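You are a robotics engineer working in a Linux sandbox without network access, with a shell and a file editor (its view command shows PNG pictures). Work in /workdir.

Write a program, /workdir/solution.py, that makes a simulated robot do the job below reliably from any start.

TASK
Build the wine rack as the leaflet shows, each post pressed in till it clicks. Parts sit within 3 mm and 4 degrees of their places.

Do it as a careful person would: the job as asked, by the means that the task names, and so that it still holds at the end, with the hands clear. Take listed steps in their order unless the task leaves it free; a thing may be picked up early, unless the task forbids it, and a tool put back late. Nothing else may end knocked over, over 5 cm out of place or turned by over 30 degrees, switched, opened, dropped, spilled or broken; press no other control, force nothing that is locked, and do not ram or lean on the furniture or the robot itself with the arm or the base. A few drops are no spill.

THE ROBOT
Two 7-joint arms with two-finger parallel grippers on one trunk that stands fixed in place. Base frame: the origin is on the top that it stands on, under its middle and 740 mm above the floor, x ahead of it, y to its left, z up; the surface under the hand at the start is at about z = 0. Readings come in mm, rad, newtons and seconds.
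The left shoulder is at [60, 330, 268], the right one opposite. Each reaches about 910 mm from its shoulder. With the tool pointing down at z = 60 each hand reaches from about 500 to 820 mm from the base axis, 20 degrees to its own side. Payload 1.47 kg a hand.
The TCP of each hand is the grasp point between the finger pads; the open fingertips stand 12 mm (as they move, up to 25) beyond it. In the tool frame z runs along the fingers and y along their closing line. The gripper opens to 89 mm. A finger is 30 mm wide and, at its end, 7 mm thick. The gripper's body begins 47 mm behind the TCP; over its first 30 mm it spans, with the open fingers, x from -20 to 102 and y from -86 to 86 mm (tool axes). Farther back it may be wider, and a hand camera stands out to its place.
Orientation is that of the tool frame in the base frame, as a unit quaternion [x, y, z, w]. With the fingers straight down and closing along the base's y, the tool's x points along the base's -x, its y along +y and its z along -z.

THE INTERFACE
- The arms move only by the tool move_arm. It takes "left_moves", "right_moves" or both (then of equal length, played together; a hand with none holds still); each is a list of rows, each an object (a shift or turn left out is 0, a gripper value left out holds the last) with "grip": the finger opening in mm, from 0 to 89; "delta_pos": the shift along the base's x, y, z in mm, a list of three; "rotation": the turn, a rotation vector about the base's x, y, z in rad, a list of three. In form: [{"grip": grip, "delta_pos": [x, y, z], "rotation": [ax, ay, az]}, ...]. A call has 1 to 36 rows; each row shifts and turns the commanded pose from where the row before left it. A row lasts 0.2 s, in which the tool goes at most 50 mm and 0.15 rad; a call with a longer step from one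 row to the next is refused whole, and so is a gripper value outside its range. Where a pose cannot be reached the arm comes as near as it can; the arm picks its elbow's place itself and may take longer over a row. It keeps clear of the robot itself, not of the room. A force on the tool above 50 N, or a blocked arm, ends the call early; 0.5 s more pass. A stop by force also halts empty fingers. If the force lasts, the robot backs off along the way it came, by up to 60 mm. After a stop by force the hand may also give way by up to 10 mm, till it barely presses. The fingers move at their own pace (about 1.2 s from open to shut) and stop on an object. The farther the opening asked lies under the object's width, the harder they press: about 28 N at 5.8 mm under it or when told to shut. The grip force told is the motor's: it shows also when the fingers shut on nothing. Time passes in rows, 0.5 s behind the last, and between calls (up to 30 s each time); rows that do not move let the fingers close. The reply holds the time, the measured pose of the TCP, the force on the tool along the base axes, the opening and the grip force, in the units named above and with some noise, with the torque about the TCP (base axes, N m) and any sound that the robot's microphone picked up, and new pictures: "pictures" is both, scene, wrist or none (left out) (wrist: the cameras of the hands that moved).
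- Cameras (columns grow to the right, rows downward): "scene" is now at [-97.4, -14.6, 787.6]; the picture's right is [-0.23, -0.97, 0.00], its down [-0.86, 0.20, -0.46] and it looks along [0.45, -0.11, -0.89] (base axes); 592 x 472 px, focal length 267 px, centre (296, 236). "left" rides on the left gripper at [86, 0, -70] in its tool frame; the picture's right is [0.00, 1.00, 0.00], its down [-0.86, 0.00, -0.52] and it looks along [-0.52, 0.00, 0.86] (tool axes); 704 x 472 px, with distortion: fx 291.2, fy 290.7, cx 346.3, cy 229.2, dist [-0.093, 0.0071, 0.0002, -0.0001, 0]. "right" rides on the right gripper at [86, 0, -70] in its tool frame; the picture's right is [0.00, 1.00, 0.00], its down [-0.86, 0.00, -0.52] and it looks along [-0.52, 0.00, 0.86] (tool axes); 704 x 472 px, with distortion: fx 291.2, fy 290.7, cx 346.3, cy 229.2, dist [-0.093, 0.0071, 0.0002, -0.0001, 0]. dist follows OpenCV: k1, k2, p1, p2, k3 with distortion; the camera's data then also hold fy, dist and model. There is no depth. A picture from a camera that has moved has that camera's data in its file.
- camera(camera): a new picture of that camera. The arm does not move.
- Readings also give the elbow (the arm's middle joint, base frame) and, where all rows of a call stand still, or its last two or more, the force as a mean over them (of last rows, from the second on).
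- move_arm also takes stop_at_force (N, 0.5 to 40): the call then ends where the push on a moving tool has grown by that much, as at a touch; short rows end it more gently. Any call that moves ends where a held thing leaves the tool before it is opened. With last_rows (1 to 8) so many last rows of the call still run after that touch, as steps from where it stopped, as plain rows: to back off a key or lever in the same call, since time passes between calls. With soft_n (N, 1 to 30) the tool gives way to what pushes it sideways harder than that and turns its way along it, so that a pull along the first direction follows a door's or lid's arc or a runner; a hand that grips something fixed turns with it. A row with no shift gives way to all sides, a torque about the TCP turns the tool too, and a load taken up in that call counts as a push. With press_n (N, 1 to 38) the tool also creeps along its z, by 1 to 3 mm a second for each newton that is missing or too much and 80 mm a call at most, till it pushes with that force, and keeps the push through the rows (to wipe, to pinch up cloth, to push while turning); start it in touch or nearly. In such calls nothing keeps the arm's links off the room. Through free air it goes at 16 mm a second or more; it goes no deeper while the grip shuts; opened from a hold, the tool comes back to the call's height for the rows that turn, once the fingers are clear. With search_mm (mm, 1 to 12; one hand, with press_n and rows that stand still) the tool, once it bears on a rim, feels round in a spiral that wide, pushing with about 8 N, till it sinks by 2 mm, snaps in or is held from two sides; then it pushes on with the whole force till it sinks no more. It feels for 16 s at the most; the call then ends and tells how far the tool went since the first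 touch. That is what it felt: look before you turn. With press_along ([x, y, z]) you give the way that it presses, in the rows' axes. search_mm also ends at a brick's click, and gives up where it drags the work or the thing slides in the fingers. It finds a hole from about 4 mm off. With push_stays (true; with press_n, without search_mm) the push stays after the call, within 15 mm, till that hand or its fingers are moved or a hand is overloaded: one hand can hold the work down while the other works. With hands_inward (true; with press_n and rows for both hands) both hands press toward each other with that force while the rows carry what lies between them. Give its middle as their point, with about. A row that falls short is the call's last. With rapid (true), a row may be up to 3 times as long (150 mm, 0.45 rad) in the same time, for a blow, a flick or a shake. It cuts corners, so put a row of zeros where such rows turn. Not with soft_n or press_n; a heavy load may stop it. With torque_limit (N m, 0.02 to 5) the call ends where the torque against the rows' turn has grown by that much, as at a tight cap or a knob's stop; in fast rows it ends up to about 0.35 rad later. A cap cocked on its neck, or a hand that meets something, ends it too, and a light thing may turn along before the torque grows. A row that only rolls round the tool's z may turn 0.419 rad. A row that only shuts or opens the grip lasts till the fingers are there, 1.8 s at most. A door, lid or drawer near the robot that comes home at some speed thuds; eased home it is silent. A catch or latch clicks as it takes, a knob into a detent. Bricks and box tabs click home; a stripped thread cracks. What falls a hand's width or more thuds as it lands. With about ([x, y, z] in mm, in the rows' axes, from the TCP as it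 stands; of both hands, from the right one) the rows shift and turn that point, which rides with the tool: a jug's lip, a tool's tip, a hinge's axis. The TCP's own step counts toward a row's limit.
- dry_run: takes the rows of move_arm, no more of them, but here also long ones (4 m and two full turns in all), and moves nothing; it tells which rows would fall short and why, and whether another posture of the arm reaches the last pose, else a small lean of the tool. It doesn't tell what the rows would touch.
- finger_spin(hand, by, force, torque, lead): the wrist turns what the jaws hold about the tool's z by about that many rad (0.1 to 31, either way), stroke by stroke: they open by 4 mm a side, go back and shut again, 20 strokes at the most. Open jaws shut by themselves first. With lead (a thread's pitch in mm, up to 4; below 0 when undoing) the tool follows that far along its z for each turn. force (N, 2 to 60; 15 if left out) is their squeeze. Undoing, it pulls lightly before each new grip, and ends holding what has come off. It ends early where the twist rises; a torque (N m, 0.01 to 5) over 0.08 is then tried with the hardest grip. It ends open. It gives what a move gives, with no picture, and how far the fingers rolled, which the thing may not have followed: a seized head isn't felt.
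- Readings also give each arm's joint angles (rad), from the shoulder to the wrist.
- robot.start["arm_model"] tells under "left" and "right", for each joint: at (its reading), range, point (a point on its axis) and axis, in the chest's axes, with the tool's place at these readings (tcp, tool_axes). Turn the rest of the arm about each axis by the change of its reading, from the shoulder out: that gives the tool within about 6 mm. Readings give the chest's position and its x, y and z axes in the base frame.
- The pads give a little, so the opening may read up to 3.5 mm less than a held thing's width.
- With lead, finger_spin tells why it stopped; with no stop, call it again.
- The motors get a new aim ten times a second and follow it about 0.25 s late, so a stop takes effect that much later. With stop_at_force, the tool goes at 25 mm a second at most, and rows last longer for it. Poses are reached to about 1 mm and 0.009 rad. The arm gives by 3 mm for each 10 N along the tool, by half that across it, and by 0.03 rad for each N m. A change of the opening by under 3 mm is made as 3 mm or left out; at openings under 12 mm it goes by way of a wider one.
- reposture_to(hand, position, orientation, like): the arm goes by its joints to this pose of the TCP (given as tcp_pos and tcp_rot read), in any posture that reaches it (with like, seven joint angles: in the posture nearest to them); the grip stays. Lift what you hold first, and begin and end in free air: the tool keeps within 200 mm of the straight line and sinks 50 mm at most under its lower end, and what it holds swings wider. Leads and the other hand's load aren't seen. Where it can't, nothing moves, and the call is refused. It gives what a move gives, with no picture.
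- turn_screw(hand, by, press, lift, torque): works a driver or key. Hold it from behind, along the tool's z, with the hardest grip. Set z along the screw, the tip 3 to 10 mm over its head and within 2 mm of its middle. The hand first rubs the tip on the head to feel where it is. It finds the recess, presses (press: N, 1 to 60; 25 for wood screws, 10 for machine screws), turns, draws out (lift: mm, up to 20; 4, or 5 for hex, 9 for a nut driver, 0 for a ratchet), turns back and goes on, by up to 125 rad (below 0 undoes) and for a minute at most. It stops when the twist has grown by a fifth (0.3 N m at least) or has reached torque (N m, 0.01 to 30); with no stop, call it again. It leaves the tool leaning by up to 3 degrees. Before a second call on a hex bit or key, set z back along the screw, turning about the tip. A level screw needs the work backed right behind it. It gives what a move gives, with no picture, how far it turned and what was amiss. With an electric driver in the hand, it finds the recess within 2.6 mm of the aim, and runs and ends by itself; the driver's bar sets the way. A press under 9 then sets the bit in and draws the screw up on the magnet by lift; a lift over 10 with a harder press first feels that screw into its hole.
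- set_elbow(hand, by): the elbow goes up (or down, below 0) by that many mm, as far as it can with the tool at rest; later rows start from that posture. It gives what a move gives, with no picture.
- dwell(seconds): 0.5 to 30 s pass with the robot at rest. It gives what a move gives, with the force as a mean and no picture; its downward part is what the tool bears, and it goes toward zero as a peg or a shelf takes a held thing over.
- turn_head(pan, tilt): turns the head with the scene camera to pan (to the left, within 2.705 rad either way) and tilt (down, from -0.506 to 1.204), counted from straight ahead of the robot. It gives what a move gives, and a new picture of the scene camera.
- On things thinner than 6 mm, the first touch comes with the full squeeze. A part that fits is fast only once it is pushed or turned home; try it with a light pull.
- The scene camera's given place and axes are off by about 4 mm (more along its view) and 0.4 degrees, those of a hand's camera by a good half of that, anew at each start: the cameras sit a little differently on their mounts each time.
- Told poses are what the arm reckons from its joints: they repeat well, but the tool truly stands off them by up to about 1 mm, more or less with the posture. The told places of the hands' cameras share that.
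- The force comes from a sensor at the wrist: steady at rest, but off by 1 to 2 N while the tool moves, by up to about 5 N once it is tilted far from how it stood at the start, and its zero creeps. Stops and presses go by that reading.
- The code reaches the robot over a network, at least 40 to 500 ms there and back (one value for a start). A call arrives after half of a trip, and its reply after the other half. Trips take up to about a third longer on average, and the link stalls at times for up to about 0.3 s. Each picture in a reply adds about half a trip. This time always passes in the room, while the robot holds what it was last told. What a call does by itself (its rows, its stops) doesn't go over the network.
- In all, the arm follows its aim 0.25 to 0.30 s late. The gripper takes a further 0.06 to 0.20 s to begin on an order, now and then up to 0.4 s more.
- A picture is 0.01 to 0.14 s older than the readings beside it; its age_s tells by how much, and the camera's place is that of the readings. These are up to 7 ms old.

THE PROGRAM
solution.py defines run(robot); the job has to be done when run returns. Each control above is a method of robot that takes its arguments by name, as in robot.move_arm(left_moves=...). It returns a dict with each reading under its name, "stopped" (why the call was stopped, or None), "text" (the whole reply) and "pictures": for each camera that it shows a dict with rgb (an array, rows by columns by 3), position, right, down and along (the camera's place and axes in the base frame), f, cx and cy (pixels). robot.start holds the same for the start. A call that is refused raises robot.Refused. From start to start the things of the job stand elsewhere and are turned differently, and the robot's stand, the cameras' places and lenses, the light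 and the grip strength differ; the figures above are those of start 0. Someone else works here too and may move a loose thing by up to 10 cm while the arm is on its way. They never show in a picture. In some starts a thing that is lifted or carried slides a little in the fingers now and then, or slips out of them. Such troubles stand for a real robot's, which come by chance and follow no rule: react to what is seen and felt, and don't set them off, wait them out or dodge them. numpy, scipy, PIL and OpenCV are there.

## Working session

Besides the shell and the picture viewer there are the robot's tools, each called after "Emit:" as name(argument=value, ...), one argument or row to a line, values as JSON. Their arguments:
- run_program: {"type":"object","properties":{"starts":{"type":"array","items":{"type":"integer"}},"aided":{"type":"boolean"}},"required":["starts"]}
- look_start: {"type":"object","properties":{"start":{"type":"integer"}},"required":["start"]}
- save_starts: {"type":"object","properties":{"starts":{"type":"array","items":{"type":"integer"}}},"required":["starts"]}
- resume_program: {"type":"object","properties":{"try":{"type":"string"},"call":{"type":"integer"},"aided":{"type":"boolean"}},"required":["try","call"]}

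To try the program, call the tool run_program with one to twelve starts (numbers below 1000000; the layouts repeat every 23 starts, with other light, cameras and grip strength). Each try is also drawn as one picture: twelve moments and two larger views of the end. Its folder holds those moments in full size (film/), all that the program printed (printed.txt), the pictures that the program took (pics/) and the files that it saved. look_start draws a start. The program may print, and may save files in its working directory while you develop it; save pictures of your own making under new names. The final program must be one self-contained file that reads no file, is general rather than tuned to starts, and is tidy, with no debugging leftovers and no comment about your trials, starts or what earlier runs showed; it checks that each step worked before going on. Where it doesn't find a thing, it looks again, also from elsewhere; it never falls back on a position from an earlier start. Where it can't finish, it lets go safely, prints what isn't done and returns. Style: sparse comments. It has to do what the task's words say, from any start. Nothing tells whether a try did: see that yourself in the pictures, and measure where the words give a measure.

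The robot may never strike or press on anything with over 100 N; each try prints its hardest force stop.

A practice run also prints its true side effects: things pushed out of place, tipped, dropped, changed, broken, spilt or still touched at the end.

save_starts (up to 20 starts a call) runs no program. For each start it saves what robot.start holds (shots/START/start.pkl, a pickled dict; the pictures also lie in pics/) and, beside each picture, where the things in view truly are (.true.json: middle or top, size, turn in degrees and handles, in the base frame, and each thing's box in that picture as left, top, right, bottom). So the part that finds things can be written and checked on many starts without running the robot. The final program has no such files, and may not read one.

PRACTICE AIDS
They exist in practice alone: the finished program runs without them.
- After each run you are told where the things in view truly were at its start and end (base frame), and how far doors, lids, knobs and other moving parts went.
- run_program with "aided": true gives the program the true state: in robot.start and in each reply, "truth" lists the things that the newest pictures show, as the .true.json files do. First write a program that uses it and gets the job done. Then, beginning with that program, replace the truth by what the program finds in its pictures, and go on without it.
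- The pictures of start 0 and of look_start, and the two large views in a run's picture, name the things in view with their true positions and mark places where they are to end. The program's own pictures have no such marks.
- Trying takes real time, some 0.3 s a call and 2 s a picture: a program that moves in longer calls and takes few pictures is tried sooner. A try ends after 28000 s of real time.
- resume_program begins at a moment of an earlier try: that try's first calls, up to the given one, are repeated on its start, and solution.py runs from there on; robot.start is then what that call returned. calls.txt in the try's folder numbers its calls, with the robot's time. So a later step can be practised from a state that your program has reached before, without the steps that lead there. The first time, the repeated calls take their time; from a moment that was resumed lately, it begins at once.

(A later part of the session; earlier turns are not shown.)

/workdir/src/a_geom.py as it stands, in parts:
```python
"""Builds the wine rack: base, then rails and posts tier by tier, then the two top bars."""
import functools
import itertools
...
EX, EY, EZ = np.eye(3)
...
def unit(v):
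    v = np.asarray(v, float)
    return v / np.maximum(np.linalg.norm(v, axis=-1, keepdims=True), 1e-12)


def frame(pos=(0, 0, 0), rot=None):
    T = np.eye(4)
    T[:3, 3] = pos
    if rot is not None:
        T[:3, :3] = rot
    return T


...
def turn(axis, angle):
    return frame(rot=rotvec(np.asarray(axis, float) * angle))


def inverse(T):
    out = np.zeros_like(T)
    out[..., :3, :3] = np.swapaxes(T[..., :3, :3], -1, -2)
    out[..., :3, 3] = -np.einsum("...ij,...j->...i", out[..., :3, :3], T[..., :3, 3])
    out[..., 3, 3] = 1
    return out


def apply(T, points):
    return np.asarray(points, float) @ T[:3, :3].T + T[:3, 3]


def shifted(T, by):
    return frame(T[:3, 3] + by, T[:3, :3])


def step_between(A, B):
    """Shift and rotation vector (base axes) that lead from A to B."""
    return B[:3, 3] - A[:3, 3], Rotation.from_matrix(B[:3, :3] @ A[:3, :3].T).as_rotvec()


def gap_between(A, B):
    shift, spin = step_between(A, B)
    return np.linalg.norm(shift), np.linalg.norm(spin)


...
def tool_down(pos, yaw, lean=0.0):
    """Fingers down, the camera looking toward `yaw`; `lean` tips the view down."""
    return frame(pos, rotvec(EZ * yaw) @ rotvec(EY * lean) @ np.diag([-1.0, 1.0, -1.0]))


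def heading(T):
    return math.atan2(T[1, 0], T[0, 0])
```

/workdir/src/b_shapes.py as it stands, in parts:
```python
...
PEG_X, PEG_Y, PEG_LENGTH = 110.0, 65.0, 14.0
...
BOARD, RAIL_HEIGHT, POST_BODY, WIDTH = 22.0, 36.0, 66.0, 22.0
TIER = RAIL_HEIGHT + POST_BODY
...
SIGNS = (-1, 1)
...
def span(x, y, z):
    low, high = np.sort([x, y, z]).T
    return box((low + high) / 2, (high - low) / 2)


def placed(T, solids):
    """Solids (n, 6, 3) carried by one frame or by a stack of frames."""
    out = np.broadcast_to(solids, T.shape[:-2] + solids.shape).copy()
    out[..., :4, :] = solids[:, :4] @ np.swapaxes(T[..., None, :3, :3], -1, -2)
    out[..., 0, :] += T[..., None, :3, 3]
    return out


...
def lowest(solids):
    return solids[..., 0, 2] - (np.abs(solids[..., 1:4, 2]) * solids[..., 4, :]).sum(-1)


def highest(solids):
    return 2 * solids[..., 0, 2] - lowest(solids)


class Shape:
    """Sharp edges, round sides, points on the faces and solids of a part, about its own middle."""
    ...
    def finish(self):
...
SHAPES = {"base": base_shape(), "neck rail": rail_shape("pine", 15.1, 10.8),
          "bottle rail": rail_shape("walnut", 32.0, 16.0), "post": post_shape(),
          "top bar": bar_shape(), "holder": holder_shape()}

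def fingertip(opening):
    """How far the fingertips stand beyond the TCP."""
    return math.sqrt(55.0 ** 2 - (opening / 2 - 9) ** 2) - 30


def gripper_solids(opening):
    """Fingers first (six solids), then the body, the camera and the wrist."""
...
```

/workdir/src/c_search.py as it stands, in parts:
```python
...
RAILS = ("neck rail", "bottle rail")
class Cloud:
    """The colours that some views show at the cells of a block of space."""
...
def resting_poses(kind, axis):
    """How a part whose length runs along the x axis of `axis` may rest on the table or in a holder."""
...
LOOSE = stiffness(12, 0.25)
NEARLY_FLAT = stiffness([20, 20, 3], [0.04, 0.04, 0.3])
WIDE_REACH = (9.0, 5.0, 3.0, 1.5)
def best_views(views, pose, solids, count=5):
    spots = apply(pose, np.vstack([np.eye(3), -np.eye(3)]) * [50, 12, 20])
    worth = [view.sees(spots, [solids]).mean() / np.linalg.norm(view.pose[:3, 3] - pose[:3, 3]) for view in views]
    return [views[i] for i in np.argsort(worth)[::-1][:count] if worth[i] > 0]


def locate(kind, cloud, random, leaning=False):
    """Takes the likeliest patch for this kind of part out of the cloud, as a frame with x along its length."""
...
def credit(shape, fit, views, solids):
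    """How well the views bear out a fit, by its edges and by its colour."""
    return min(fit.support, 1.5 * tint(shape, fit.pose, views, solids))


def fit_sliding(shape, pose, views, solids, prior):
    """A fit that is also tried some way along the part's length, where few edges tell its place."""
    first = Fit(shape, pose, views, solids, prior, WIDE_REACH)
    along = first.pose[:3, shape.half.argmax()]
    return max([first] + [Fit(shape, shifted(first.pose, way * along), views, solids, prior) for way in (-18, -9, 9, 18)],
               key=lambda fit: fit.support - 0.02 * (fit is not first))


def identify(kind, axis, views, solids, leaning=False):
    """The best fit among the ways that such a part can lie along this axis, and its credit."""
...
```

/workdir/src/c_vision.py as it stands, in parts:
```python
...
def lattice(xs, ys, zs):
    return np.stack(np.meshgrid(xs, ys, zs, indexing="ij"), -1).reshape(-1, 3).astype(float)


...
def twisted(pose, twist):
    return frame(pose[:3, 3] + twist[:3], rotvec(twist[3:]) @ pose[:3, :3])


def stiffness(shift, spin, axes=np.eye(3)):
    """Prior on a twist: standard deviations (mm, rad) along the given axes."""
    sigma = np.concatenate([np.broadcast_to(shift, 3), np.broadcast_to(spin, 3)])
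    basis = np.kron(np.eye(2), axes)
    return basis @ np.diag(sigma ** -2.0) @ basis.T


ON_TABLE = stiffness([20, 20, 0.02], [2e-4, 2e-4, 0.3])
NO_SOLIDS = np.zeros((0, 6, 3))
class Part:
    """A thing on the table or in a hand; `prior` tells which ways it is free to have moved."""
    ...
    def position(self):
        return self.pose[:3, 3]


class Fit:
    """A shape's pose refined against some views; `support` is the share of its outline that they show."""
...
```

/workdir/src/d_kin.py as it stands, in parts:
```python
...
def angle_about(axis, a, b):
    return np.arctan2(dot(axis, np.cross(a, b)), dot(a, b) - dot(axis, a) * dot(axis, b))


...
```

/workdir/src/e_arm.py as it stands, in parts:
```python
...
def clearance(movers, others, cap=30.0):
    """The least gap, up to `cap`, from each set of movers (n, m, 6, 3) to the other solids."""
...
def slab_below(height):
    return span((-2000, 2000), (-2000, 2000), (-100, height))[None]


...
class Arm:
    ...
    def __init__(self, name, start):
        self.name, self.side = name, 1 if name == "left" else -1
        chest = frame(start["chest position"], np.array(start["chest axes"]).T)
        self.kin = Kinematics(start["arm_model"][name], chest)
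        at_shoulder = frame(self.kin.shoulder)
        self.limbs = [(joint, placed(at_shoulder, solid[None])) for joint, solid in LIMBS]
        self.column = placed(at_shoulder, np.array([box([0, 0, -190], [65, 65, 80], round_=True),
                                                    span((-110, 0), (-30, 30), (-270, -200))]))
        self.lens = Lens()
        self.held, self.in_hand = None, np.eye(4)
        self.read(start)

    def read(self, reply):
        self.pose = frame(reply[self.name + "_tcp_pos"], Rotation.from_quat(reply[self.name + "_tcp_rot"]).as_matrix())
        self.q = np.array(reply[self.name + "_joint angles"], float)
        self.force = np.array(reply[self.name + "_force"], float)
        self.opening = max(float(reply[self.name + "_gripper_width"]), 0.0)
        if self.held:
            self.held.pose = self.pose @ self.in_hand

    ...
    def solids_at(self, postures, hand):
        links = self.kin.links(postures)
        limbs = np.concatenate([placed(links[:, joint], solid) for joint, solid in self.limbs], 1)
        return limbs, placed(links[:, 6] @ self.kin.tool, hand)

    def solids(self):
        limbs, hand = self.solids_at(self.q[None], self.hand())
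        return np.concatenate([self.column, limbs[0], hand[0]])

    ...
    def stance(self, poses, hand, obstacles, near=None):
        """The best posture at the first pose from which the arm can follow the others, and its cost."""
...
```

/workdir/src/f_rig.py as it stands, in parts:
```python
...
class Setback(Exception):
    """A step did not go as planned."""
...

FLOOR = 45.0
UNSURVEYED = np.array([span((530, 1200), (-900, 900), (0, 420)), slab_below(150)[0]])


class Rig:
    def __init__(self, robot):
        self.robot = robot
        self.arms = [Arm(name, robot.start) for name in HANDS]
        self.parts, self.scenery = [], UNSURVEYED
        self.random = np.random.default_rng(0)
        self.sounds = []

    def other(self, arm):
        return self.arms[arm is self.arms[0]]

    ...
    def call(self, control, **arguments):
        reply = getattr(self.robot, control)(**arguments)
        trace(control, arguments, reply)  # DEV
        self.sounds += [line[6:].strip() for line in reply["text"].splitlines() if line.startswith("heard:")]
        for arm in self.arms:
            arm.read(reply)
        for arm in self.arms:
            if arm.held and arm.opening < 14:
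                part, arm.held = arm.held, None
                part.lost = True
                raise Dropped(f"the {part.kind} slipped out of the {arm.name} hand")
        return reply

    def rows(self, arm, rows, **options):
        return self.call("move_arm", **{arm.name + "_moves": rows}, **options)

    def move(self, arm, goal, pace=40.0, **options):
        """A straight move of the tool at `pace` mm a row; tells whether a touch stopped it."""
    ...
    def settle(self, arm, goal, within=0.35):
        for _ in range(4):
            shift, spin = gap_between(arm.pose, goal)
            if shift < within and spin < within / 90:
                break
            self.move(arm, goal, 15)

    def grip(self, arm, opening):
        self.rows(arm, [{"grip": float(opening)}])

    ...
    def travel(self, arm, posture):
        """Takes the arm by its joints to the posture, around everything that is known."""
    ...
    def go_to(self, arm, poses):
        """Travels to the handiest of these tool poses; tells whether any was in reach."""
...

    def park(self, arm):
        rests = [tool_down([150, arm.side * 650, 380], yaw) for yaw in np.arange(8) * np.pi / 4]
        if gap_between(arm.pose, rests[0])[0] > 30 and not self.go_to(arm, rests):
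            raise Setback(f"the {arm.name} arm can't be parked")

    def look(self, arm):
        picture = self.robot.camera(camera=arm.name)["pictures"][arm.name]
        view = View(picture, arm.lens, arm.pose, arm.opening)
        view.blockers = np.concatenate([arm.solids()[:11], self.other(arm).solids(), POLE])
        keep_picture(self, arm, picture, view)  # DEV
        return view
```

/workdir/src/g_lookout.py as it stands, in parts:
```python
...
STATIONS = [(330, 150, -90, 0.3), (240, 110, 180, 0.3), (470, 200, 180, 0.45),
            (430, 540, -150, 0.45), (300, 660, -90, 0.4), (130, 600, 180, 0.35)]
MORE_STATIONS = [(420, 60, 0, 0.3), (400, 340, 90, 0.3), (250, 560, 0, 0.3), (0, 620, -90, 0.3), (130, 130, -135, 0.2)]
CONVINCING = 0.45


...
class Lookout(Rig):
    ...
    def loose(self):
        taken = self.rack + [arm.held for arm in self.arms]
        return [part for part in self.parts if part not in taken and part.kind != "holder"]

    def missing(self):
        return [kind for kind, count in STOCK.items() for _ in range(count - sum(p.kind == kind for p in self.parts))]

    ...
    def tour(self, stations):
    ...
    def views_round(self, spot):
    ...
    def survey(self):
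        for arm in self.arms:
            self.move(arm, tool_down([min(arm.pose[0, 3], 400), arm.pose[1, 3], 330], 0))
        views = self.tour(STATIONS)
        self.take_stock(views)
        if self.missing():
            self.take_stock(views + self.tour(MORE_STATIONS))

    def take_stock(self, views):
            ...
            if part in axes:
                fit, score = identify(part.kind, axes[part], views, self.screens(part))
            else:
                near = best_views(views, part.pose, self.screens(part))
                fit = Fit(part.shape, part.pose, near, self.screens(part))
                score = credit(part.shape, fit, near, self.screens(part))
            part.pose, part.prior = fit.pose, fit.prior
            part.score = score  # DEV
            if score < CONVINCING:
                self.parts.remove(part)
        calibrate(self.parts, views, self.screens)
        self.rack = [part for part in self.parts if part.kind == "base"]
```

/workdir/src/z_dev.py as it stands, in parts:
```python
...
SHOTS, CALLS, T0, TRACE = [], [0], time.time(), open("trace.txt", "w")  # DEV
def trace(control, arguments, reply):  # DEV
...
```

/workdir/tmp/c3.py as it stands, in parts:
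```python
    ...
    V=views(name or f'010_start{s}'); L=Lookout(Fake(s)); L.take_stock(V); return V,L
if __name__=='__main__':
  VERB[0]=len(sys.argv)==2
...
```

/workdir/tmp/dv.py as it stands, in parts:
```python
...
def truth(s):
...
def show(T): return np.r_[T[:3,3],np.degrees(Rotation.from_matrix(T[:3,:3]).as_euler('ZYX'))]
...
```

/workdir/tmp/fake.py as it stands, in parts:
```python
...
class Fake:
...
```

```bash
cd /workdir && python - <<'EOF'
p='src/c_search.py'; s=open(p).read()
s=s.replace("NEARLY_FLAT = stiffness([20, 20, 3], [0.04, 0.04, 0.3])","NEARLY_FLAT = stiffness([20, 20, 3], [0.01, 0.01, 0.3])")
open(p,'w').write(s)

p='src/b_shapes.py'; s=open(p).read()
s=s.replace('''def fingertip(opening):''','''def joined(shapes, poses):
    """Upright shapes as one."""
    whole = Shape(shapes[0].colour)
    for shape, pose in zip(shapes, poses):
        edges, sides = shape.edges.copy(), shape.sides.copy()
        edges[:, :4] = edges[:, :4] @ pose[:3, :3].T
        edges[:, 0] += pose[:3, 3]
        sides[:, :3] = apply(pose, sides[:, :3])
        whole.edges.append(edges)
        whole.sides += list(sides)
        whole.solids += list(placed(pose, shape.solids))
    whole.skin = shapes[0].skin
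    return whole.finish()


def fingertip(opening):''')
open(p,'w').write(s)

p='src/e_arm.py'; s=open(p).read()
s=s.replace('''    def solids(self):
        limbs, hand = self.solids_at(self.q[None], self.hand())
        return np.concatenate([self.column, limbs[0], hand[0]])''','''    def solids(self, posture=None, hand=None):
        limbs, hand = self.solids_at((self.q if posture is None else posture)[None], self.hand() if hand is None else hand)
        return np.concatenate([self.column, limbs[0], hand[0]])''')
open(p,'w').write(s)

p='src/f_rig.py'; s=open(p).read()
s=s.replace('''                part, arm.held = arm.held, None
                part.lost = True
''','''                part, arm.held = arm.held, None
                self.lose(part)
''')
s=s.replace('''        self.sounds = []

''','''        self.sounds, self.clues = [], []

    def lose(self, part):
        if part in self.parts:
            self.parts.remove(part)
            self.clues.append(part.position)

''')
open(p,'w').write(s)

p='src/g_lookout.py'; s=open(p).read()
s=s.replace("CONVINCING = 0.45\n","LIKELY, CERTAIN = 0.5, 0.65\n")
s=s.replace('''        views = self.tour(STATIONS)
        self.take_stock(views)
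        if self.missing():
            self.take_stock(views + self.tour(MORE_STATIONS))
''','''        self.take_stock(self.tour(STATIONS))
        self.search()
''')
s=s.replace('''            if score < CONVINCING:
                self.parts.remove(part)
''','''            if score < CERTAIN and part.kind != "holder":
                self.lose(part)
''')
s=s.replace('''        self.rack = [part for part in self.parts if part.kind == "base"]
''','''        self.rack = [part for part in self.parts if part.kind == "base"]

    def search(self):
        """Looks for what is missing: where it was last known to be, then all over the table."""
        while self.missing() and self.clues:
            spot = self.clues.pop(0)
            low, high = np.maximum(spot[:2] - 240, self.table[0]), np.minimum(spot[:2] + 240, self.table[1])
            self.review(self.views_round(spot), low, high, 60 + max([50] + [part.position[2] for part in self.rack]))
        self.clues = []
        if self.missing():
            self.review(self.tour(STATIONS + MORE_STATIONS), *self.table, 85)

    def review(self, views, low, high, top):
        """Checks the known parts between two corners, and takes in what else lies there."""
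        if not views:
            return
        if self.rack and not self.follow_rack(best_views(views, self.rack[0].pose, NO_SOLIDS)):
            self.find_rack(views)
        for part in self.loose():
            if (part.position[:2] > low).all() and (part.position[:2] < high).all() and not self.confirm(part, views):
                self.lose(part)
        known = np.concatenate([self.solids(), self.scenery[:-1]])
        cloud = Cloud(views, [*low, 5], [*high, top], known, self.table)
        for kind in self.missing():
            for _ in range(4):
                axis = locate(kind, cloud, self.random, leaning=True)
                if axis is None:
                    break
                fit, score = identify(kind, axis, views, self.screens(), leaning=True)
                part = Part(kind, fit.pose, fit.prior)
                if score > LIKELY and clearance(part.solids[None], self.solids())[0] > -6:
                    self.parts.append(part)
                    self.rack = [part] if kind == "base" else self.rack
                    break

    def confirm(self, part, views):
        """Refines a loose part's pose; False if the views ought to show it and don't."""
        screens = self.screens(part)
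        views = best_views(views, part.pose, screens)
        fit = Fit(part.shape, part.pose, views, screens, part.prior)
        if fit.seen < 40:
            return True
        if fit.support < 0.75:
            fit = fit_sliding(part.shape, part.pose, views, screens, part.prior)
        score = credit(part.shape, fit, views, screens)
        report("    confirm", part.kind, show(fit.pose), fit.pose[:3, 3] - part.position, fit.support, score, fit.seen)  # DEV
        if score > LIKELY:
            part.pose = fit.pose
        return score > LIKELY

    def follow_rack(self, views, start=None):
        """Moves what is built, as one piece, to where the views show it; False if they don't."""
        origin = self.rack[0].pose
        poses = [inverse(origin) @ part.pose for part in self.rack]
        shape = joined([part.shape for part in self.rack], poses)
        fit = Fit(shape, origin if start is None else start, views, self.screens(*self.rack), ON_TABLE, (4.0, 2.0, 1.0))
        if fit.support < CERTAIN:
            wider = Fit(shape, origin if start is None else start, views, self.screens(*self.rack), ON_TABLE, (14.0, *WIDE_REACH))
            fit = max(fit, wider, key=lambda fit: fit.support)
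        report("    rack", fit.pose[:3, 3] - origin[:3, 3], np.degrees(heading(inverse(origin) @ fit.pose)), fit.support, fit.seen)  # DEV
        if fit.seen < 40:
            return start is None
        if fit.support > LIKELY:
            for part, pose in zip(self.rack, poses):
                part.pose = fit.pose @ pose
        return fit.support > LIKELY

    def find_rack(self, views):
        """Finds the rack again after it was shifted."""
        origin = self.rack[0].pose
        cloud = Cloud(views, [*(origin[:2, 3] - 280), 15], [*(origin[:2, 3] + 280), 15], NO_SOLIDS, self.table)
        axis = locate("base", cloud, self.random)
        if axis is None:
            return False
        way = resting_poses("base", axis)[0]
        way = way if way[:3, 0] @ origin[:3, 0] > 0 else way @ turn(EZ, np.pi)
        return any(self.follow_rack(views, way @ frame([x, y, 0])) for x in (0, -18, 18) for y in (0, -18, 18))
''')
open(p,'w').write(s)
EOF
cat > src/h_plan.py <<'EOF'
from g_lookout import *  # DEV


# ---------------------------------------------------------------- choosing parts, hands and grasps

HOVER = 110.0
DOWNWARD = turn(EY, np.pi)
Grasp = collections.namedtuple("Grasp", "pose width cost")
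Hold = collections.namedtuple("Hold", "arm grasp tool opening posture cost")


@functools.cache
def symmetries(kind):
    count = 12 if kind == "post" else 2
    return np.array([turn(EZ, 2 * np.pi * k / count) for k in range(count)])


@functools.cache
def grasps(kind):
    """Tool poses in the part's frame, but for its symmetries, the handiest first."""
    found = []
    if kind == "post":
        for (height, extra), pitch in itertools.product(((20, 0), (8, 1), (-20, 2)), range(-180, 180, 15)):
            for back in (0, 19) if 25 < abs(pitch) < 155 else (0,):
                pose = frame(height * EZ) @ turn(EY, math.radians(pitch)) @ DOWNWARD @ frame(-back * EZ)
                found.append(Grasp(pose, WIDTH, extra + abs(pitch) / 15 + (pitch > 0) / 4 + back / 40))
    else:
        height, middle = (18.0, 7) if kind == "top bar" else (RAIL_HEIGHT, 0)
        alongs = (0, 25, -25, 45, -45) if kind == "top bar" else (0, 25, -25, 55, -55, 90, -90)
        for along, roll, pitch in itertools.product(alongs, range(4), (0, 15, -15, 30, -30, 45, -45, 60, -60)):
            width, depth = (height, WIDTH) if roll % 2 else (WIDTH, height)
            for short in (-3, 6, 11) if kind == "top bar" else (6, 13):
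                angle = math.radians(pitch)
                centre = depth / 2 - short - 25 * math.cos(angle) - 15 * abs(math.sin(angle))
                pose = (frame([along, 0, middle]) @ turn(EX, roll * np.pi / 2) @ frame(-centre * EZ)
                        @ turn(EY, angle) @ DOWNWARD)
                found.append(Grasp(pose, width, (along / 40) ** 2 + abs(pitch) / 15 + short / 8 + 0.5))
    own = SHAPES[kind].solids
    return sorted((grasp for grasp in found if clearance(placed(grasp.pose, gripper_solids(grasp.width + 3))[None], own)[0] > 0.5),
                  key=lambda grasp: grasp.cost)


def way_out(tool):
    """Upward as far as that goes without a finger crossing the part."""
    return unit(EZ - tool[..., :3, 1] * tool[..., 2, 1, None])


def closing_hand(width, opening):
    return np.concatenate([gripper_solids(opening), gripper_solids(width)[:6]])


def elbow_room(tools, hand, obstacles):
    """The least gap round the hand on its way down to each of these poses."""
    room, out = np.full(len(tools), 10.0), way_out(tools)
    for height in (0, 25, 55, HOVER):
        open_ = room > 0
        moved = tools[open_]
        moved[:, :3, 3] += height * out[open_]
        room[open_] = np.minimum(room[open_], clearance(placed(moved, hand), obstacles, 10))
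    return room


class Planner(Lookout):
    def __init__(self, robot):
        super().__init__(robot)
        self.grudges = collections.Counter()

    def hold(self, arm, kind, pose, grasp, without=(), tilt=0.65):
        """The cheapest way for this hand to be at this grasp of a part in this pose, if there is one."""
        tools = pose @ symmetries(kind) @ grasp.pose
        tools = tools[(tools[:, 2, 2] < 0.1) & (np.abs(tools[:, 2, 1]) < tilt)]
        if not len(tools):
            return None
        obstacles = self.obstacles(arm, without, parked=True)
        costs, openings = np.full(len(tools), np.inf), np.zeros(len(tools))
        for spare in (22, 13, 7):
            todo = costs > (22 - spare) / 10
            room = elbow_room(tools[todo], closing_hand(grasp.width, grasp.width + spare), obstacles)
            cost = np.full(len(tools), np.inf)
            cost[todo] = np.where(room > 2.5, (10 - room) / 6 + (22 - spare) / 10, np.inf)
            openings[cost < costs], costs = grasp.width + spare, np.minimum(cost, costs)
        holds = []
        for tool, opening, cost in zip(tools, openings, costs):
            if np.isfinite(cost):
                path = [shifted(tool, height * way_out(tool)) for height in np.linspace(HOVER, 0, 4)]
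                posture, effort = arm.stance(path, gripper_solids(opening), obstacles)
                if posture is not None:
                    holds.append(Hold(arm, grasp, tool, opening, posture, cost + effort))
        return min(holds, key=lambda hold: hold.cost, default=None)

    def seat_hold(self, arm, kind, seat, grasp, without=()):
        return self.hold(arm, kind, seat, grasp, without, tilt=0.12)

    def preference(self, part, arm, seat):
        """Parts that hem in a rail come first, and so does one that lies where the next is to go."""
        rails = [rail.solids for rail in self.loose() if rail.kind in RAILS and rail is not part]
        hems = 70 - clearance(part.solids[None], np.concatenate([NO_SOLIDS, *rails]), 70)[0]
        in_the_way = np.linalg.norm(part.position - seat[:3, 3]) < 60
        return self.grudges[part, arm] - hems / 15 - 20 * in_the_way + 1.5 * (not self.is_parked(self.other(arm)))

    def plan_fetch(self, kind, seat):
        """A part and a hold on it from which it can be seated, directly or by way of the other hand."""
        parts = [part for part in self.loose() if part.kind == kind]
        liking = {(part, arm): self.preference(part, arm, seat) for part in parts for arm in self.arms}
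        best, least = None, np.inf
        for grasp, arm in itertools.product(grasps(kind), self.arms):
            takers = [part for part in parts if grasp.cost + liking[part, arm] + 3 < least]
            put = takers and self.seat_hold(arm, kind, seat, grasp, parts)
            for part in takers if put else ():
                cost = grasp.cost + liking[part, arm] + put.cost + self.grudges[part, arm, id(grasp)]
                take = cost + 1.5 < least and self.hold(arm, kind, part.pose, grasp, [part])
                if take and cost + take.cost < least:
                    best, least = (part, take), cost + take.cost
        return best or self.plan_relay(kind, seat, parts, liking)

    def plan_relay(self, kind, seat, parts, liking):
        takes = []
        for grasp in grasps(kind):
            off_middle = abs(grasp.pose[:3, 3] @ (EZ if kind == "post" else EX))
            for part, arm in liking if off_middle > 15 and len(takes) < 12 else ():
                take = self.hold(arm, kind, part.pose, grasp, [part])
                if take:
                    takes.append((take.cost + grasp.cost / 2 + liking[part, arm] + self.grudges[part, arm, id(grasp)], part, take))
        for _, part, take in sorted(takes, key=lambda option: option[0]):
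            if self.plan_meeting(take.arm, part, take.grasp, seat):
                return part, take
        return None

    def plan_meeting(self, giver, part, given, seat):
        """Holds in mid-air for both hands, the taker's being one from which the part can be seated."""
        taker, kind, tries = self.other(giver), part.kind, 0
        giving = np.concatenate([placed(given.pose @ frame(-back * EZ), closing_hand(given.width, given.width + 22))
                                 for back in (0, 30)])
        for grasp in grasps(kind):
            poses = symmetries(kind) @ grasp.pose
            hand = closing_hand(grasp.width, grasp.width + 22)
            room = np.min([clearance(placed(poses @ frame(-back * EZ), hand), giving, 12) for back in (0, 30, 70)], 0)
            if room.max() < 6 or not self.seat_hold(taker, kind, seat, grasp, [part]):
                continue
            for pose in poses[room >= 6][np.argsort(-room[room >= 6])[:3]]:
                meeting = self.meeting_place(giver, part, given, Grasp(pose, grasp.width, grasp.cost))
                if meeting:
                    return meeting
            tries += 1
            if tries > 5:
                break
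        return None

    def meeting_place(self, giver, part, given, taken):
        arms, both = (giver, self.other(giver)), (given, taken)
        turns = Rotation.random(600, random_state=self.random).as_matrix()
        fit = sum((turns @ grasp.pose[:3, 2]) @ [0.2, -arm.side, -0.5] for arm, grasp in zip(arms, both))
        spots = lattice([280, 380, 470], np.arange(-280, 281, 70), [200, 290, 400])
        near_rack = np.maximum(330 - np.linalg.norm((spots - self.rack[0].position)[:, :2], axis=1), 0)
        spot_costs = near_rack / 60 + spots[:, 2] / 150 + np.abs(spots[:, 1]) / 250
        options = sorted((spot_cost - 2 * fit[k], tuple(spot), k) for spot, spot_cost in zip(spots, spot_costs)
                         for k in np.argsort(-fit)[:10])
        obstacles = [np.concatenate([self.obstacles(arm, [part], parked=True), slab_below(FLOOR + 30)]) for arm in arms]
        meetings = []
        for cost, spot, k in options[:300]:
            pose, holds = frame(spot, turns[k]), []
            for arm, grasp, around in zip(arms, both, obstacles):
                path = pose @ grasp.pose @ np.array([frame(-back * EZ) for back in (70, 35, 0)])
                hand = gripper_solids(grasp.width + 22)
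                if clearance(np.concatenate([placed(path, hand), placed(np.array([pose] * 3), part.shape.solids)], 1), around).min() < 25:
                    break
                posture, effort = arm.stance(path, hand, around)
                if posture is None:
                    break
                holds.append(Hold(arm, grasp, path[-1], grasp.width + 22, posture, effort))
            if len(holds) == 2 and clearance(giver.solids(holds[0].posture)[None, :12], arms[1].solids(holds[1].posture))[0] >= 30:
                meetings.append((cost + holds[0].cost + holds[1].cost, holds))
            if len(meetings) == 8:
                break
        return min(meetings, key=lambda meeting: meeting[0])[1] if meetings else None
EOF
python - <<'EOF'
p='/workdir/src/a_geom.py'; s=open(p).read()
s=s.replace("import functools","import collections\nimport functools"); open(p,'w').write(s)
p='/workdir/src/f_rig.py'; s=open(p).read()
s=s.replace('''    def park(self, arm):
        rests = [tool_down([150, arm.side * 650, 380], yaw) for yaw in np.arange(8) * np.pi / 4]
        if gap_between(arm.pose, rests[0])[0] > 30 and not self.go_to(arm, rests):
''','''    def is_parked(self, arm):
        return np.linalg.norm(arm.pose[:3, 3] - REST * [1, arm.side, 1]) < 30

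    def park(self, arm):
        rests = [tool_down(REST * [1, arm.side, 1], yaw) for yaw in np.arange(8) * np.pi / 4]
        if not self.is_parked(arm) and not self.go_to(arm, rests):
''')
s=s.replace("FLOOR = 45.0\n","FLOOR = 45.0\nREST = np.array([150.0, 650.0, 380.0])\n")
open(p,'w').write(s)
EOF
```

```text
(no output)
```

```bash
cd /workdir && cat > src/i_build.py <<'EOF'
from h_plan import *  # DEV


# ---------------------------------------------------------------- building

FEET = {"post": [[0, 0, -POST_BODY / 2]], "top bar": [[-PEG_Y, 0, -2], [PEG_Y, 0, -2]],
        **{kind: [[-PEG_X, 0, -RAIL_HEIGHT / 2], [PEG_X, 0, -RAIL_HEIGHT / 2]] for kind in RAILS}}
IN_HAND = ([5, 0.25, 5], [0.006, 0.12, 0.006])
SETTLED = stiffness([1, 1, 0.05], [5e-4, 5e-4, 0.01])


def leaflet_steps():
    """Each part's kind and its pose on the base, in the order of building."""
    steps = []
    for tier in range(3):
        floor = 4 + tier * TIER
        steps += [(kind, frame([0, s * PEG_Y, floor + RAIL_HEIGHT / 2])) for s, kind in zip(SIGNS, RAILS)]
        if tier < 2:
            steps += [("post", frame([e * PEG_X, s * PEG_Y, floor + RAIL_HEIGHT + POST_BODY / 2])) for s in SIGNS for e in SIGNS]
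    return steps + [("top bar", frame([e * PEG_X, 0, floor + RAIL_HEIGHT + 2]) @ turn(EZ, np.pi / 2)) for e in SIGNS]


class Builder(Planner):
    def __init__(self, robot):
        super().__init__(robot)
        self.steps = [("base", np.eye(4))] + leaflet_steps()

    def bearers(self, number):
        """For each foot of a step's part: where it belongs on the base, and the step that put in what bears it."""
        kind, place = self.steps[number]
        return [(foot, next(k for k in reversed(range(number)) if
                            (np.abs(apply(inverse(self.steps[k][1]), foot))[:2] < SHAPES[self.steps[k][0]].half[:2]).all()))
                for foot in apply(place, FEET[kind])]

    def seat(self, number):
        """Where a step's part comes to rest, given how the parts under it stand."""
        base = self.rack[0].pose
        feet = np.array([apply(base, foot) for foot, _ in self.bearers(number)])
        found = np.array([apply(self.rack[k].pose @ inverse(self.steps[k][1]), foot) for foot, k in self.bearers(number)])
        angle = angle_about(EZ, feet[-1] - feet[0], found[-1] - found[0]) if len(feet) > 1 else 0.0
        return twisted(base @ self.steps[number][1], np.r_[(found - feet).mean(0)[:2], 0, angle * EZ])

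    def pick(self, part, hold):
        arm = hold.arm
        self.park(self.other(arm))
        self.grip(arm, hold.opening)
        self.travel(arm, hold.posture)
        grasp, out = inverse(part.pose) @ hold.tool, way_out(hold.tool)
        start = part.pose
        above = max(highest(part.solids).max() + 10 - lowest(placed(hold.tool, gripper_solids(hold.opening))).min(), 20)
        for height in (HOVER, above):
            self.move(arm, shifted(part.pose @ grasp, height * out))
            self.check_surroundings(part, self.look(arm))
            if np.linalg.norm(part.position - start[:3, 3]) > 25:
                raise Setback(f"the {part.kind} has moved")
        if part.kind == "post":
            part.pose = twisted(part.pose, np.r_[0, 0, 0, part.pose[:3, 2] * (part.pose[:3, 2] @ step_between(part.pose, start)[1])])
        tool = part.pose @ grasp
        if elbow_room(tool[None], closing_hand(hold.grasp.width, hold.opening), self.obstacles(arm, [part]))[0] < 1:
            raise Setback(f"there is no room for the fingers at the {part.kind}")
        self.settle(arm, shifted(tool, above * out), 0.7)
        if self.move(arm, tool, 10, stop_at_force=6):
            self.lose(part)
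            raise Setback(f"the fingers met something at the {part.kind}")
        self.settle(arm, tool, 0.6)
        self.close_on(arm, part, hold)
        self.move(arm, shifted(tool, 20 * out), 8)
        self.move(arm, shifted(tool, HOVER * out), 25)
        self.see_in_hand(arm, self.look(arm))

    def close_on(self, arm, part, hold):
        self.grip(arm, 0)
        if not -4 < arm.opening - hold.grasp.width < 3:
            self.grip(arm, hold.opening)
            if not self.other(arm).held:
                self.lose(part)
            raise Setback(f"the fingers missed the {part.kind}")
        arm.held, arm.grasp, arm.in_hand = part, hold.grasp, inverse(hold.grasp.pose)
        part.pose = arm.pose @ arm.in_hand

    def check_surroundings(self, part, view):
        for other in self.loose():
            close = clearance(other.solids[None], placed(view.tool, span((-40, 40), (-50, 50), (0, 140))[None]), 60)[0] < 60
            if (other is part or close) and not self.confirm(other, [view]):
                self.lose(other)
                raise Setback(f"a {other.kind} is not where it was")

    def see_in_hand(self, arm, view):
        """Finds how the held part sits in the fingers."""
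        part, screens = arm.held, self.screens(arm.held)
        prior = stiffness(*IN_HAND, view.tool[:3, :3])
        fits = [Fit(part.shape, view.tool @ arm.in_hand, [view], screens, prior, (3.0, 1.5, 0.8))]
        if fits[0].support < 0.7:
            fits += [Fit(part.shape, view.tool @ frame([x, 0, z]) @ turn(EY, angle) @ arm.in_hand, [view], screens, prior)
                     for x in (0, -10, 10) for z in (0, 9) for angle in (0, -0.12, 0.12, -0.3, 0.3)]
        fit = max(fits, key=lambda fit: fit.support - 0.03 * (fit is not fits[0]))
        report("    in hand", show(inverse(arm.in_hand) @ inverse(view.tool) @ fit.pose), fit.support, fit.seen, fits[0].support)  # DEV
        if fit.support > 0.4:
            arm.in_hand = inverse(view.tool) @ fit.pose
            arm.grasp = arm.grasp._replace(pose=inverse(arm.in_hand))
            part.pose = arm.pose @ arm.in_hand

    def hand_over(self, giver, seat):
        part, taker = giver.held, self.other(giver)
        meeting = self.plan_meeting(giver, part, giver.grasp, seat)
        if not meeting:
            raise Stuck(f"the {part.kind} can't be passed to the other hand")
        give, take = meeting
        self.travel(giver, give.posture)
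        self.move(giver, give.tool, 25)
        self.see_in_hand(giver, self.look(giver))
        self.grip(taker, take.opening)
        self.travel(taker, take.posture)
        tool = part.pose @ take.grasp.pose
        self.settle(taker, tool @ frame(-50 * EZ), 1.0)
        if self.move(taker, tool, 10, stop_at_force=6):
            raise Setback("the hands met")
        self.settle(taker, tool, 0.5)
        self.close_on(taker, part, take)
        giver.held = None
        self.grip(giver, give.opening)
        self.move(giver, giver.pose @ frame(-70 * EZ), 20)
        self.park(giver)
        self.see_in_hand(taker, self.look(taker))

    def aim(self, arm, number):
        """Looks at the held part and at what is to bear it."""
        view = self.look(arm)
        self.see_in_hand(arm, view)
        if not self.follow_rack([view]):
            raise Setback("the rack is not where it was")
        for k in {k for _, k in self.bearers(number)} - {0}:
            bearer = self.rack[k]
            fit = Fit(bearer.shape, bearer.pose, [view], self.screens(bearer), SETTLED, (2.0, 1.0))
            report("    bearer", k, fit.pose[:3, 3] - bearer.position, fit.support, fit.seen)  # DEV
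            if fit.seen > 25 and fit.support > LIKELY:
                bearer.pose = fit.pose

    def put_in(self, hold, number):
        """Seats the held part and lets go; tells whether it clicked."""
        arm, part = hold.arm, hold.arm.held
        twist = inverse(self.seat(number)) @ hold.tool @ arm.in_hand

        def tool(height):
            return shifted(self.seat(number) @ twist @ inverse(arm.in_hand), height * EZ)

        self.travel(arm, hold.posture)
        for height in (60, PEG_LENGTH + 9):
            self.move(arm, tool(height), 25)
            self.aim(arm, number)
        self.settle(arm, tool(PEG_LENGTH + 3), 0.25)
        report("    above", show(inverse(tool(0)) @ arm.pose), arm.force)  # DEV
        self.sounds = []
        self.move(arm, tool(-3), 3, stop_at_force=6)
        report("    touch", show(inverse(tool(0)) @ arm.pose), arm.force, self.sounds)  # DEV
        if arm.pose[2, 3] - tool(0)[2, 3] > 8:
            self.rows(arm, [{}] * 3, press_n=15, search_mm=4, press_along=[0, 0, -1])
            report("    search", show(inverse(tool(0)) @ arm.pose), arm.force, self.sounds, self.text)  # DEV
        for force in (15, 25, 33) if part.kind not in RAILS else (12,):
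            if not self.sounds:
                self.move(arm, shifted(arm.pose, -(3 + force / 3) * EZ), 2, stop_at_force=force)
                report("    press", force, show(inverse(tool(0)) @ arm.pose), arm.force, self.sounds)  # DEV
        part.pose, arm.held = self.seat(number), None
        self.grip(arm, hold.opening)
        self.move(arm, shifted(arm.pose, 90 * EZ), 30)
        self.rack.append(part)
        view = self.look(arm)
        self.follow_rack([view])
        fit = Fit(part.shape, part.pose, [view], self.screens(part), stiffness(4, 0.05))
        report("    placed", show(inverse(self.rack[0].pose @ self.steps[number][1]) @ fit.pose), fit.support, fit.seen)  # DEV

    def add(self, number):
        kind = self.steps[number][0]
        giver = next((arm for arm in self.arms if arm.held), None)
        if not giver:
            self.search()
            choice = self.plan_fetch(kind, self.seat(number))
            if not choice:
                raise Stuck(f"no {kind} can be reached")
            part, hold = choice
            report("  pick", hold.arm.name, show(part.pose), "grasp", show(hold.grasp.pose @ DOWNWARD), hold.opening, hold.cost)  # DEV
            self.grudges[part, hold.arm, id(hold.grasp)] += 1.5
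            self.grudges[part, hold.arm] += 0.5
            self.pick(part, hold)
            giver = hold.arm
        for arm in (giver, self.other(giver)):
            if arm is not giver:
                self.hand_over(giver, self.seat(number))
            hold = self.seat_hold(arm, kind, self.seat(number), arm.grasp)
            if hold:
                return self.put_in(hold, number)

    def withdraw(self):
        for arm in self.arms:
            if arm.pose[2, 3] < 340:
                self.move(arm, shifted(arm.pose, min(80, 380 - arm.pose[2, 3]) * way_out(arm.pose)), 25)

    def build(self):
        self.survey()
        for number in range(1, len(self.steps)):
            for attempt in range(4):
                report("STEP", number, self.steps[number][0], "call", CALLS[0])  # DEV
                try:
                    self.add(number)
                    break
                except Setback as setback:
                    print(setback)
                    self.withdraw()
            else:
                return
        for arm in self.arms:
            self.park(arm)


class Stuck(Setback):
    pass


def run(robot):
    Builder(robot).build()
EOF
python - <<'EOF'
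p='/workdir/src/f_rig.py'; s=open(p).read()
s=s.replace('''        trace(control, arguments, reply)  # DEV
''','''        trace(control, arguments, reply)  # DEV
        self.text = [l for l in reply["text"].split("\\n") if not l.startswith(("left_", "right_", "chest", "head", "clock", "left joints", "right joints"))]  # DEV
''')
open(p,'w').write(s)
p='/workdir/src/e_arm.py'; s=open(p).read()
s=s.replace("self.held, self.in_hand = None, np.eye(4)","self.held, self.grasp, self.in_hand = None, None, np.eye(4)")
open(p,'w').write(s)
p='/workdir/src/z_dev.py'; s=open(p).read()
s+='''

def show(T):  # DEV
    return np.r_[T[:3, 3], np.degrees(Rotation.from_matrix(T[:3, :3]).as_euler("ZYX"))]  # DEV


def report(*words):  # DEV
    TRACE.write(" ".join(str(round(w, 2) if isinstance(w, float) else w) for w in words) + "\\n"); TRACE.flush()  # DEV
'''
open(p,'w').write(s)
EOF
cat > tmp/p1.py <<'EOF'
from fake import *
import g_lookout,h_plan,i_build; from i_build import *
for m in (g_lookout,h_plan,i_build): m.report=c_search.report; m.show=show; m.CALLS=[0]
def world(s):
    B=Builder(Fake(s)); B.parts=truth(s); s%=23
    for p in B.parts:
        if p.kind=='top bar' and p.tilt==90: p.pose=p.pose@frame([0,0,0])
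    if s==12: B.parts.append(Part('top bar',frame([144,-484,16])@turn(EZ,1.3)@turn(EX,np.pi)))
    B.rack=[p for p in B.parts if p.kind=='base']; B.scenery=span((730,1500),(-1500,1500),(0,330))[None]
    return B
def sim(s,verbose=True):
    B=world(s); out=[]; t0=time.time()
    for a in B.arms: B.park(a)
    for n in range(1,17):
        kind=B.steps[n][0]; t=time.time(); c=B.plan_fetch(kind,B.seat(n))
        if not c: out.append('NONE '+kind+str([show(p.pose) for p in B.loose() if p.kind==kind])); break
        part,h=c; a=h.arm; g=show(h.grasp.pose@DOWNWARD); tp=time.time()-t
        try:
            B.park(B.other(a)); B.grip(a,h.opening); B.travel(a,h.posture); B.move(a,h.tool); B.grip(a,0)
            a.held,a.grasp,a.in_hand=part,h.grasp,inverse(h.grasp.pose); B.move(a,shifted(h.tool,HOVER*way_out(h.tool)))
            put=B.seat_hold(a,kind,B.seat(n),a.grasp); rel=''
            if not put:
                gv,tk=B.plan_meeting(a,part,a.grasp,B.seat(n)); b=tk.arm
                B.travel(a,gv.posture); B.move(a,gv.tool); B.grip(b,44); B.travel(b,tk.posture); B.move(b,tk.tool)
                a.held=None; b.held,b.grasp,b.in_hand=part,tk.grasp,inverse(tk.grasp.pose); B.move(a,a.pose@frame(-70*EZ)); B.park(a); a=b
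                put=B.seat_hold(a,kind,B.seat(n),a.grasp); rel=' RELAY %s %s'%(np.round(gv.tool[:3,3]),np.round(show(tk.grasp.pose@DOWNWARD)))
            B.travel(a,put.posture); B.move(a,put.tool); a.held=None; part.pose=B.seat(n); B.rack.append(part); B.grip(a,44); B.move(a,shifted(put.tool,90*EZ))
        except Exception as e:
            import traceback; out.append('FAIL %s %r %s'%(kind,e,traceback.format_exc().split('\n')[-6:-2])); break
        out.append('%s%s(%.0f,%.0f°,o%.0f c%.1f/%.1f %.0fs)%s'%(kind[0],h.arm.name[0].upper(),g[0] if kind!='post' else g[2],g[4],h.opening,h.cost,put.cost,tp,rel))
    print(s,'cpu %.0f robot %.0f'%(time.time()-t0,B.robot.t),' '.join(out),flush=True)
if __name__=='__main__':
    for s in map(int,sys.argv[1:]): sim(s)
EOF
cd tmp && (python p1.py 0 1 2 > o1.txt 2>&1 & python p1.py 3 4 5 > o2.txt 2>&1; wait); cat o1.txt o2.txt
```

```text
0 cpu 17 robot 206 nR(0,-0°,o44 c1.5/1.0 0s) bR(25,-0°,o44 c3.1/1.5 2s) pR(20,-0°,o44 c0.7/1.0 1s) pR(20,-0°,o44 c1.4/0.6 1s) pR(20,-15°,o44 c0.7/1.2 1s) pR(20,-0°,o44 c0.5/0.6 1s) nR(0,-0°,o44 c1.6/0.7 0s) bR(0,-0°,o35 c2.6/0.7 0s) pR(20,-0°,o44 c1.6/0.5 0s) pR(20,-0°,o44 c0.5/0.3 1s) pR(20,-0°,o44 c0.3/1.5 0s) pR(20,-0°,o44 c0.5/0.5 0s) nR(25,-0°,o44 c3.5/0.8 0s) bR(-25,-15°,o44 c3.3/0.5 1s) tR(0,-0°,o44 c0.7/0.5 0s) tR(-25,0°,o40 c2.5/0.5 5s) RELAY [495. 121. 218.] [25.  0. 20.  0. -0.  0.]
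1 cpu 16 robot 220 nL(0,-0°,o44 c1.4/0.8 0s) bL(0,-0°,o44 c1.2/2.3 0s) pL(20,-0°,o44 c0.6/0.5 0s) pL(20,-0°,o44 c0.5/0.8 0s) pL(20,-0°,o44 c1.3/0.8 0s) pL(20,-15°,o44 c1.6/1.6 1s) nL(0,-0°,o44 c1.8/0.3 0s) bL(0,-0°,o44 c1.2/0.9 0s) pL(20,-0°,o44 c2.0/0.5 0s) pL(20,-15°,o44 c1.2/0.3 1s) pR(20,-0°,o44 c0.8/0.4 0s) pR(20,-0°,o44 c1.1/1.1 0s) nL(0,-15°,o29 c3.3/0.5 2s) bL(0,-0°,o35 c2.7/0.6 0s) tL(-25,-0°,o44 c2.4/0.6 0s) tR(-25,0°,o44 c0.7/1.0 6s) RELAY [ 448. -162.  192.] [25.  0. 20.  0. -0.  0.]
2 cpu 15 robot 220 nL(0,-0°,o44 c1.8/1.4 0s) bL(0,-0°,o44 c1.8/1.1 0s) pL(20,-15°,o44 c1.6/1.1 1s) pL(20,-0°,o44 c0.7/0.5 0s) pL(20,-0°,o44 c0.8/0.3 0s) pR(20,-0°,o44 c1.0/0.6 1s) nR(0,-0°,o44 c1.5/1.3 0s) bR(0,-0°,o44 c2.3/0.5 0s) pR(20,-0°,o44 c0.5/0.8 1s) pR(20,-0°,o44 c0.7/0.3 1s) pR(20,-0°,o44 c2.5/0.7 1s) pR(20,-0°,o44 c1.1/0.5 0s) nR(0,-0°,o44 c1.1/0.5 0s) bR(0,-15°,o29 c3.5/0.6 1s) tL(0,-0°,o44 c0.5/1.5 0s) tR(-25,0°,o44 c0.5/1.0 5s) RELAY [495. 120. 291.] [25.  0. 20.  0. -0.  0.]
3 cpu 16 robot 218 nL(0,-0°,o35 c3.0/1.2 1s) bL(0,-0°,o44 c1.1/2.5 0s) pL(20,-0°,o44 c0.6/0.9 1s) pL(20,-0°,o44 c0.6/0.9 0s) pL(20,-15°,o44 c1.0/1.5 1s) pL(20,-0°,o44 c1.4/0.3 0s) nL(0,-0°,o44 c2.2/0.3 0s) bL(0,-0°,o44 c2.6/1.2 0s) pL(20,-0°,o44 c2.0/0.7 0s) pL(20,-0°,o44 c3.0/0.6 0s) pR(20,-0°,o44 c0.8/1.8 0s) pR(20,-0°,o44 c0.9/0.6 0s) nL(0,-15°,o44 c2.0/0.6 2s) bL(0,-0°,o44 c1.7/0.6 0s) tL(0,-0°,o44 c3.1/0.8 0s) tR(25,0°,o40 c1.4/0.6 5s) RELAY [ 445. -153.  217.] [-25.   0.  20. 180.  -0.   0.]
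4 cpu 8 robot 197 nL(-25,-0°,o44 c2.6/1.0 1s) bL(0,-0°,o44 c2.5/1.1 0s) pL(20,-0°,o44 c0.8/2.0 0s) pL(20,-0°,o44 c0.8/0.6 0s) pL(20,-0°,o44 c1.4/0.5 0s) pL(20,-0°,o44 c0.8/0.4 0s) nL(-25,-0°,o44 c3.1/0.3 0s) bL(0,-0°,o44 c1.3/0.5 0s) pL(20,-0°,o44 c0.4/0.9 0s) pL(20,-0°,o44 c0.7/0.3 0s) pL(20,-0°,o44 c0.6/0.5 0s) pL(20,-0°,o44 c1.2/0.8 0s) nL(25,15°,o44 c2.6/0.6 1s) bL(25,-0°,o44 c3.4/0.4 0s) tL(0,-0°,o44 c0.6/0.7 0s) tR(0,-0°,o44 c2.0/0.6 0s)
5 cpu 16 robot 213 nL(0,-0°,o44 c1.3/1.2 0s) bL(0,-0°,o44 c1.4/1.6 0s) pR(20,-0°,o44 c0.8/0.8 1s) pR(20,-0°,o44 c1.0/0.3 1s) pR(20,-0°,o44 c1.8/0.6 1s) pL(20,-0°,o44 c0.7/0.4 1s) nL(0,-0°,o44 c1.1/0.6 0s) bL(-25,-15°,o44 c1.6/0.6 1s) pL(20,-0°,o44 c2.7/1.3 0s) pL(20,-0°,o44 c1.5/0.5 0s) pL(20,-0°,o44 c0.6/0.3 0s) pL(20,-15°,o44 c1.0/0.5 0s) nL(0,-0°,o44 c1.1/0.4 0s) bL(0,-0°,o29 c3.8/0.7 1s) tL(0,-0°,o44 c1.5/0.6 0s) tR(25,-0°,o40 c2.8/0.8 6s) RELAY [ 493. -230.  216.] [-25.   0.  23. 180.  15.   0.]
```

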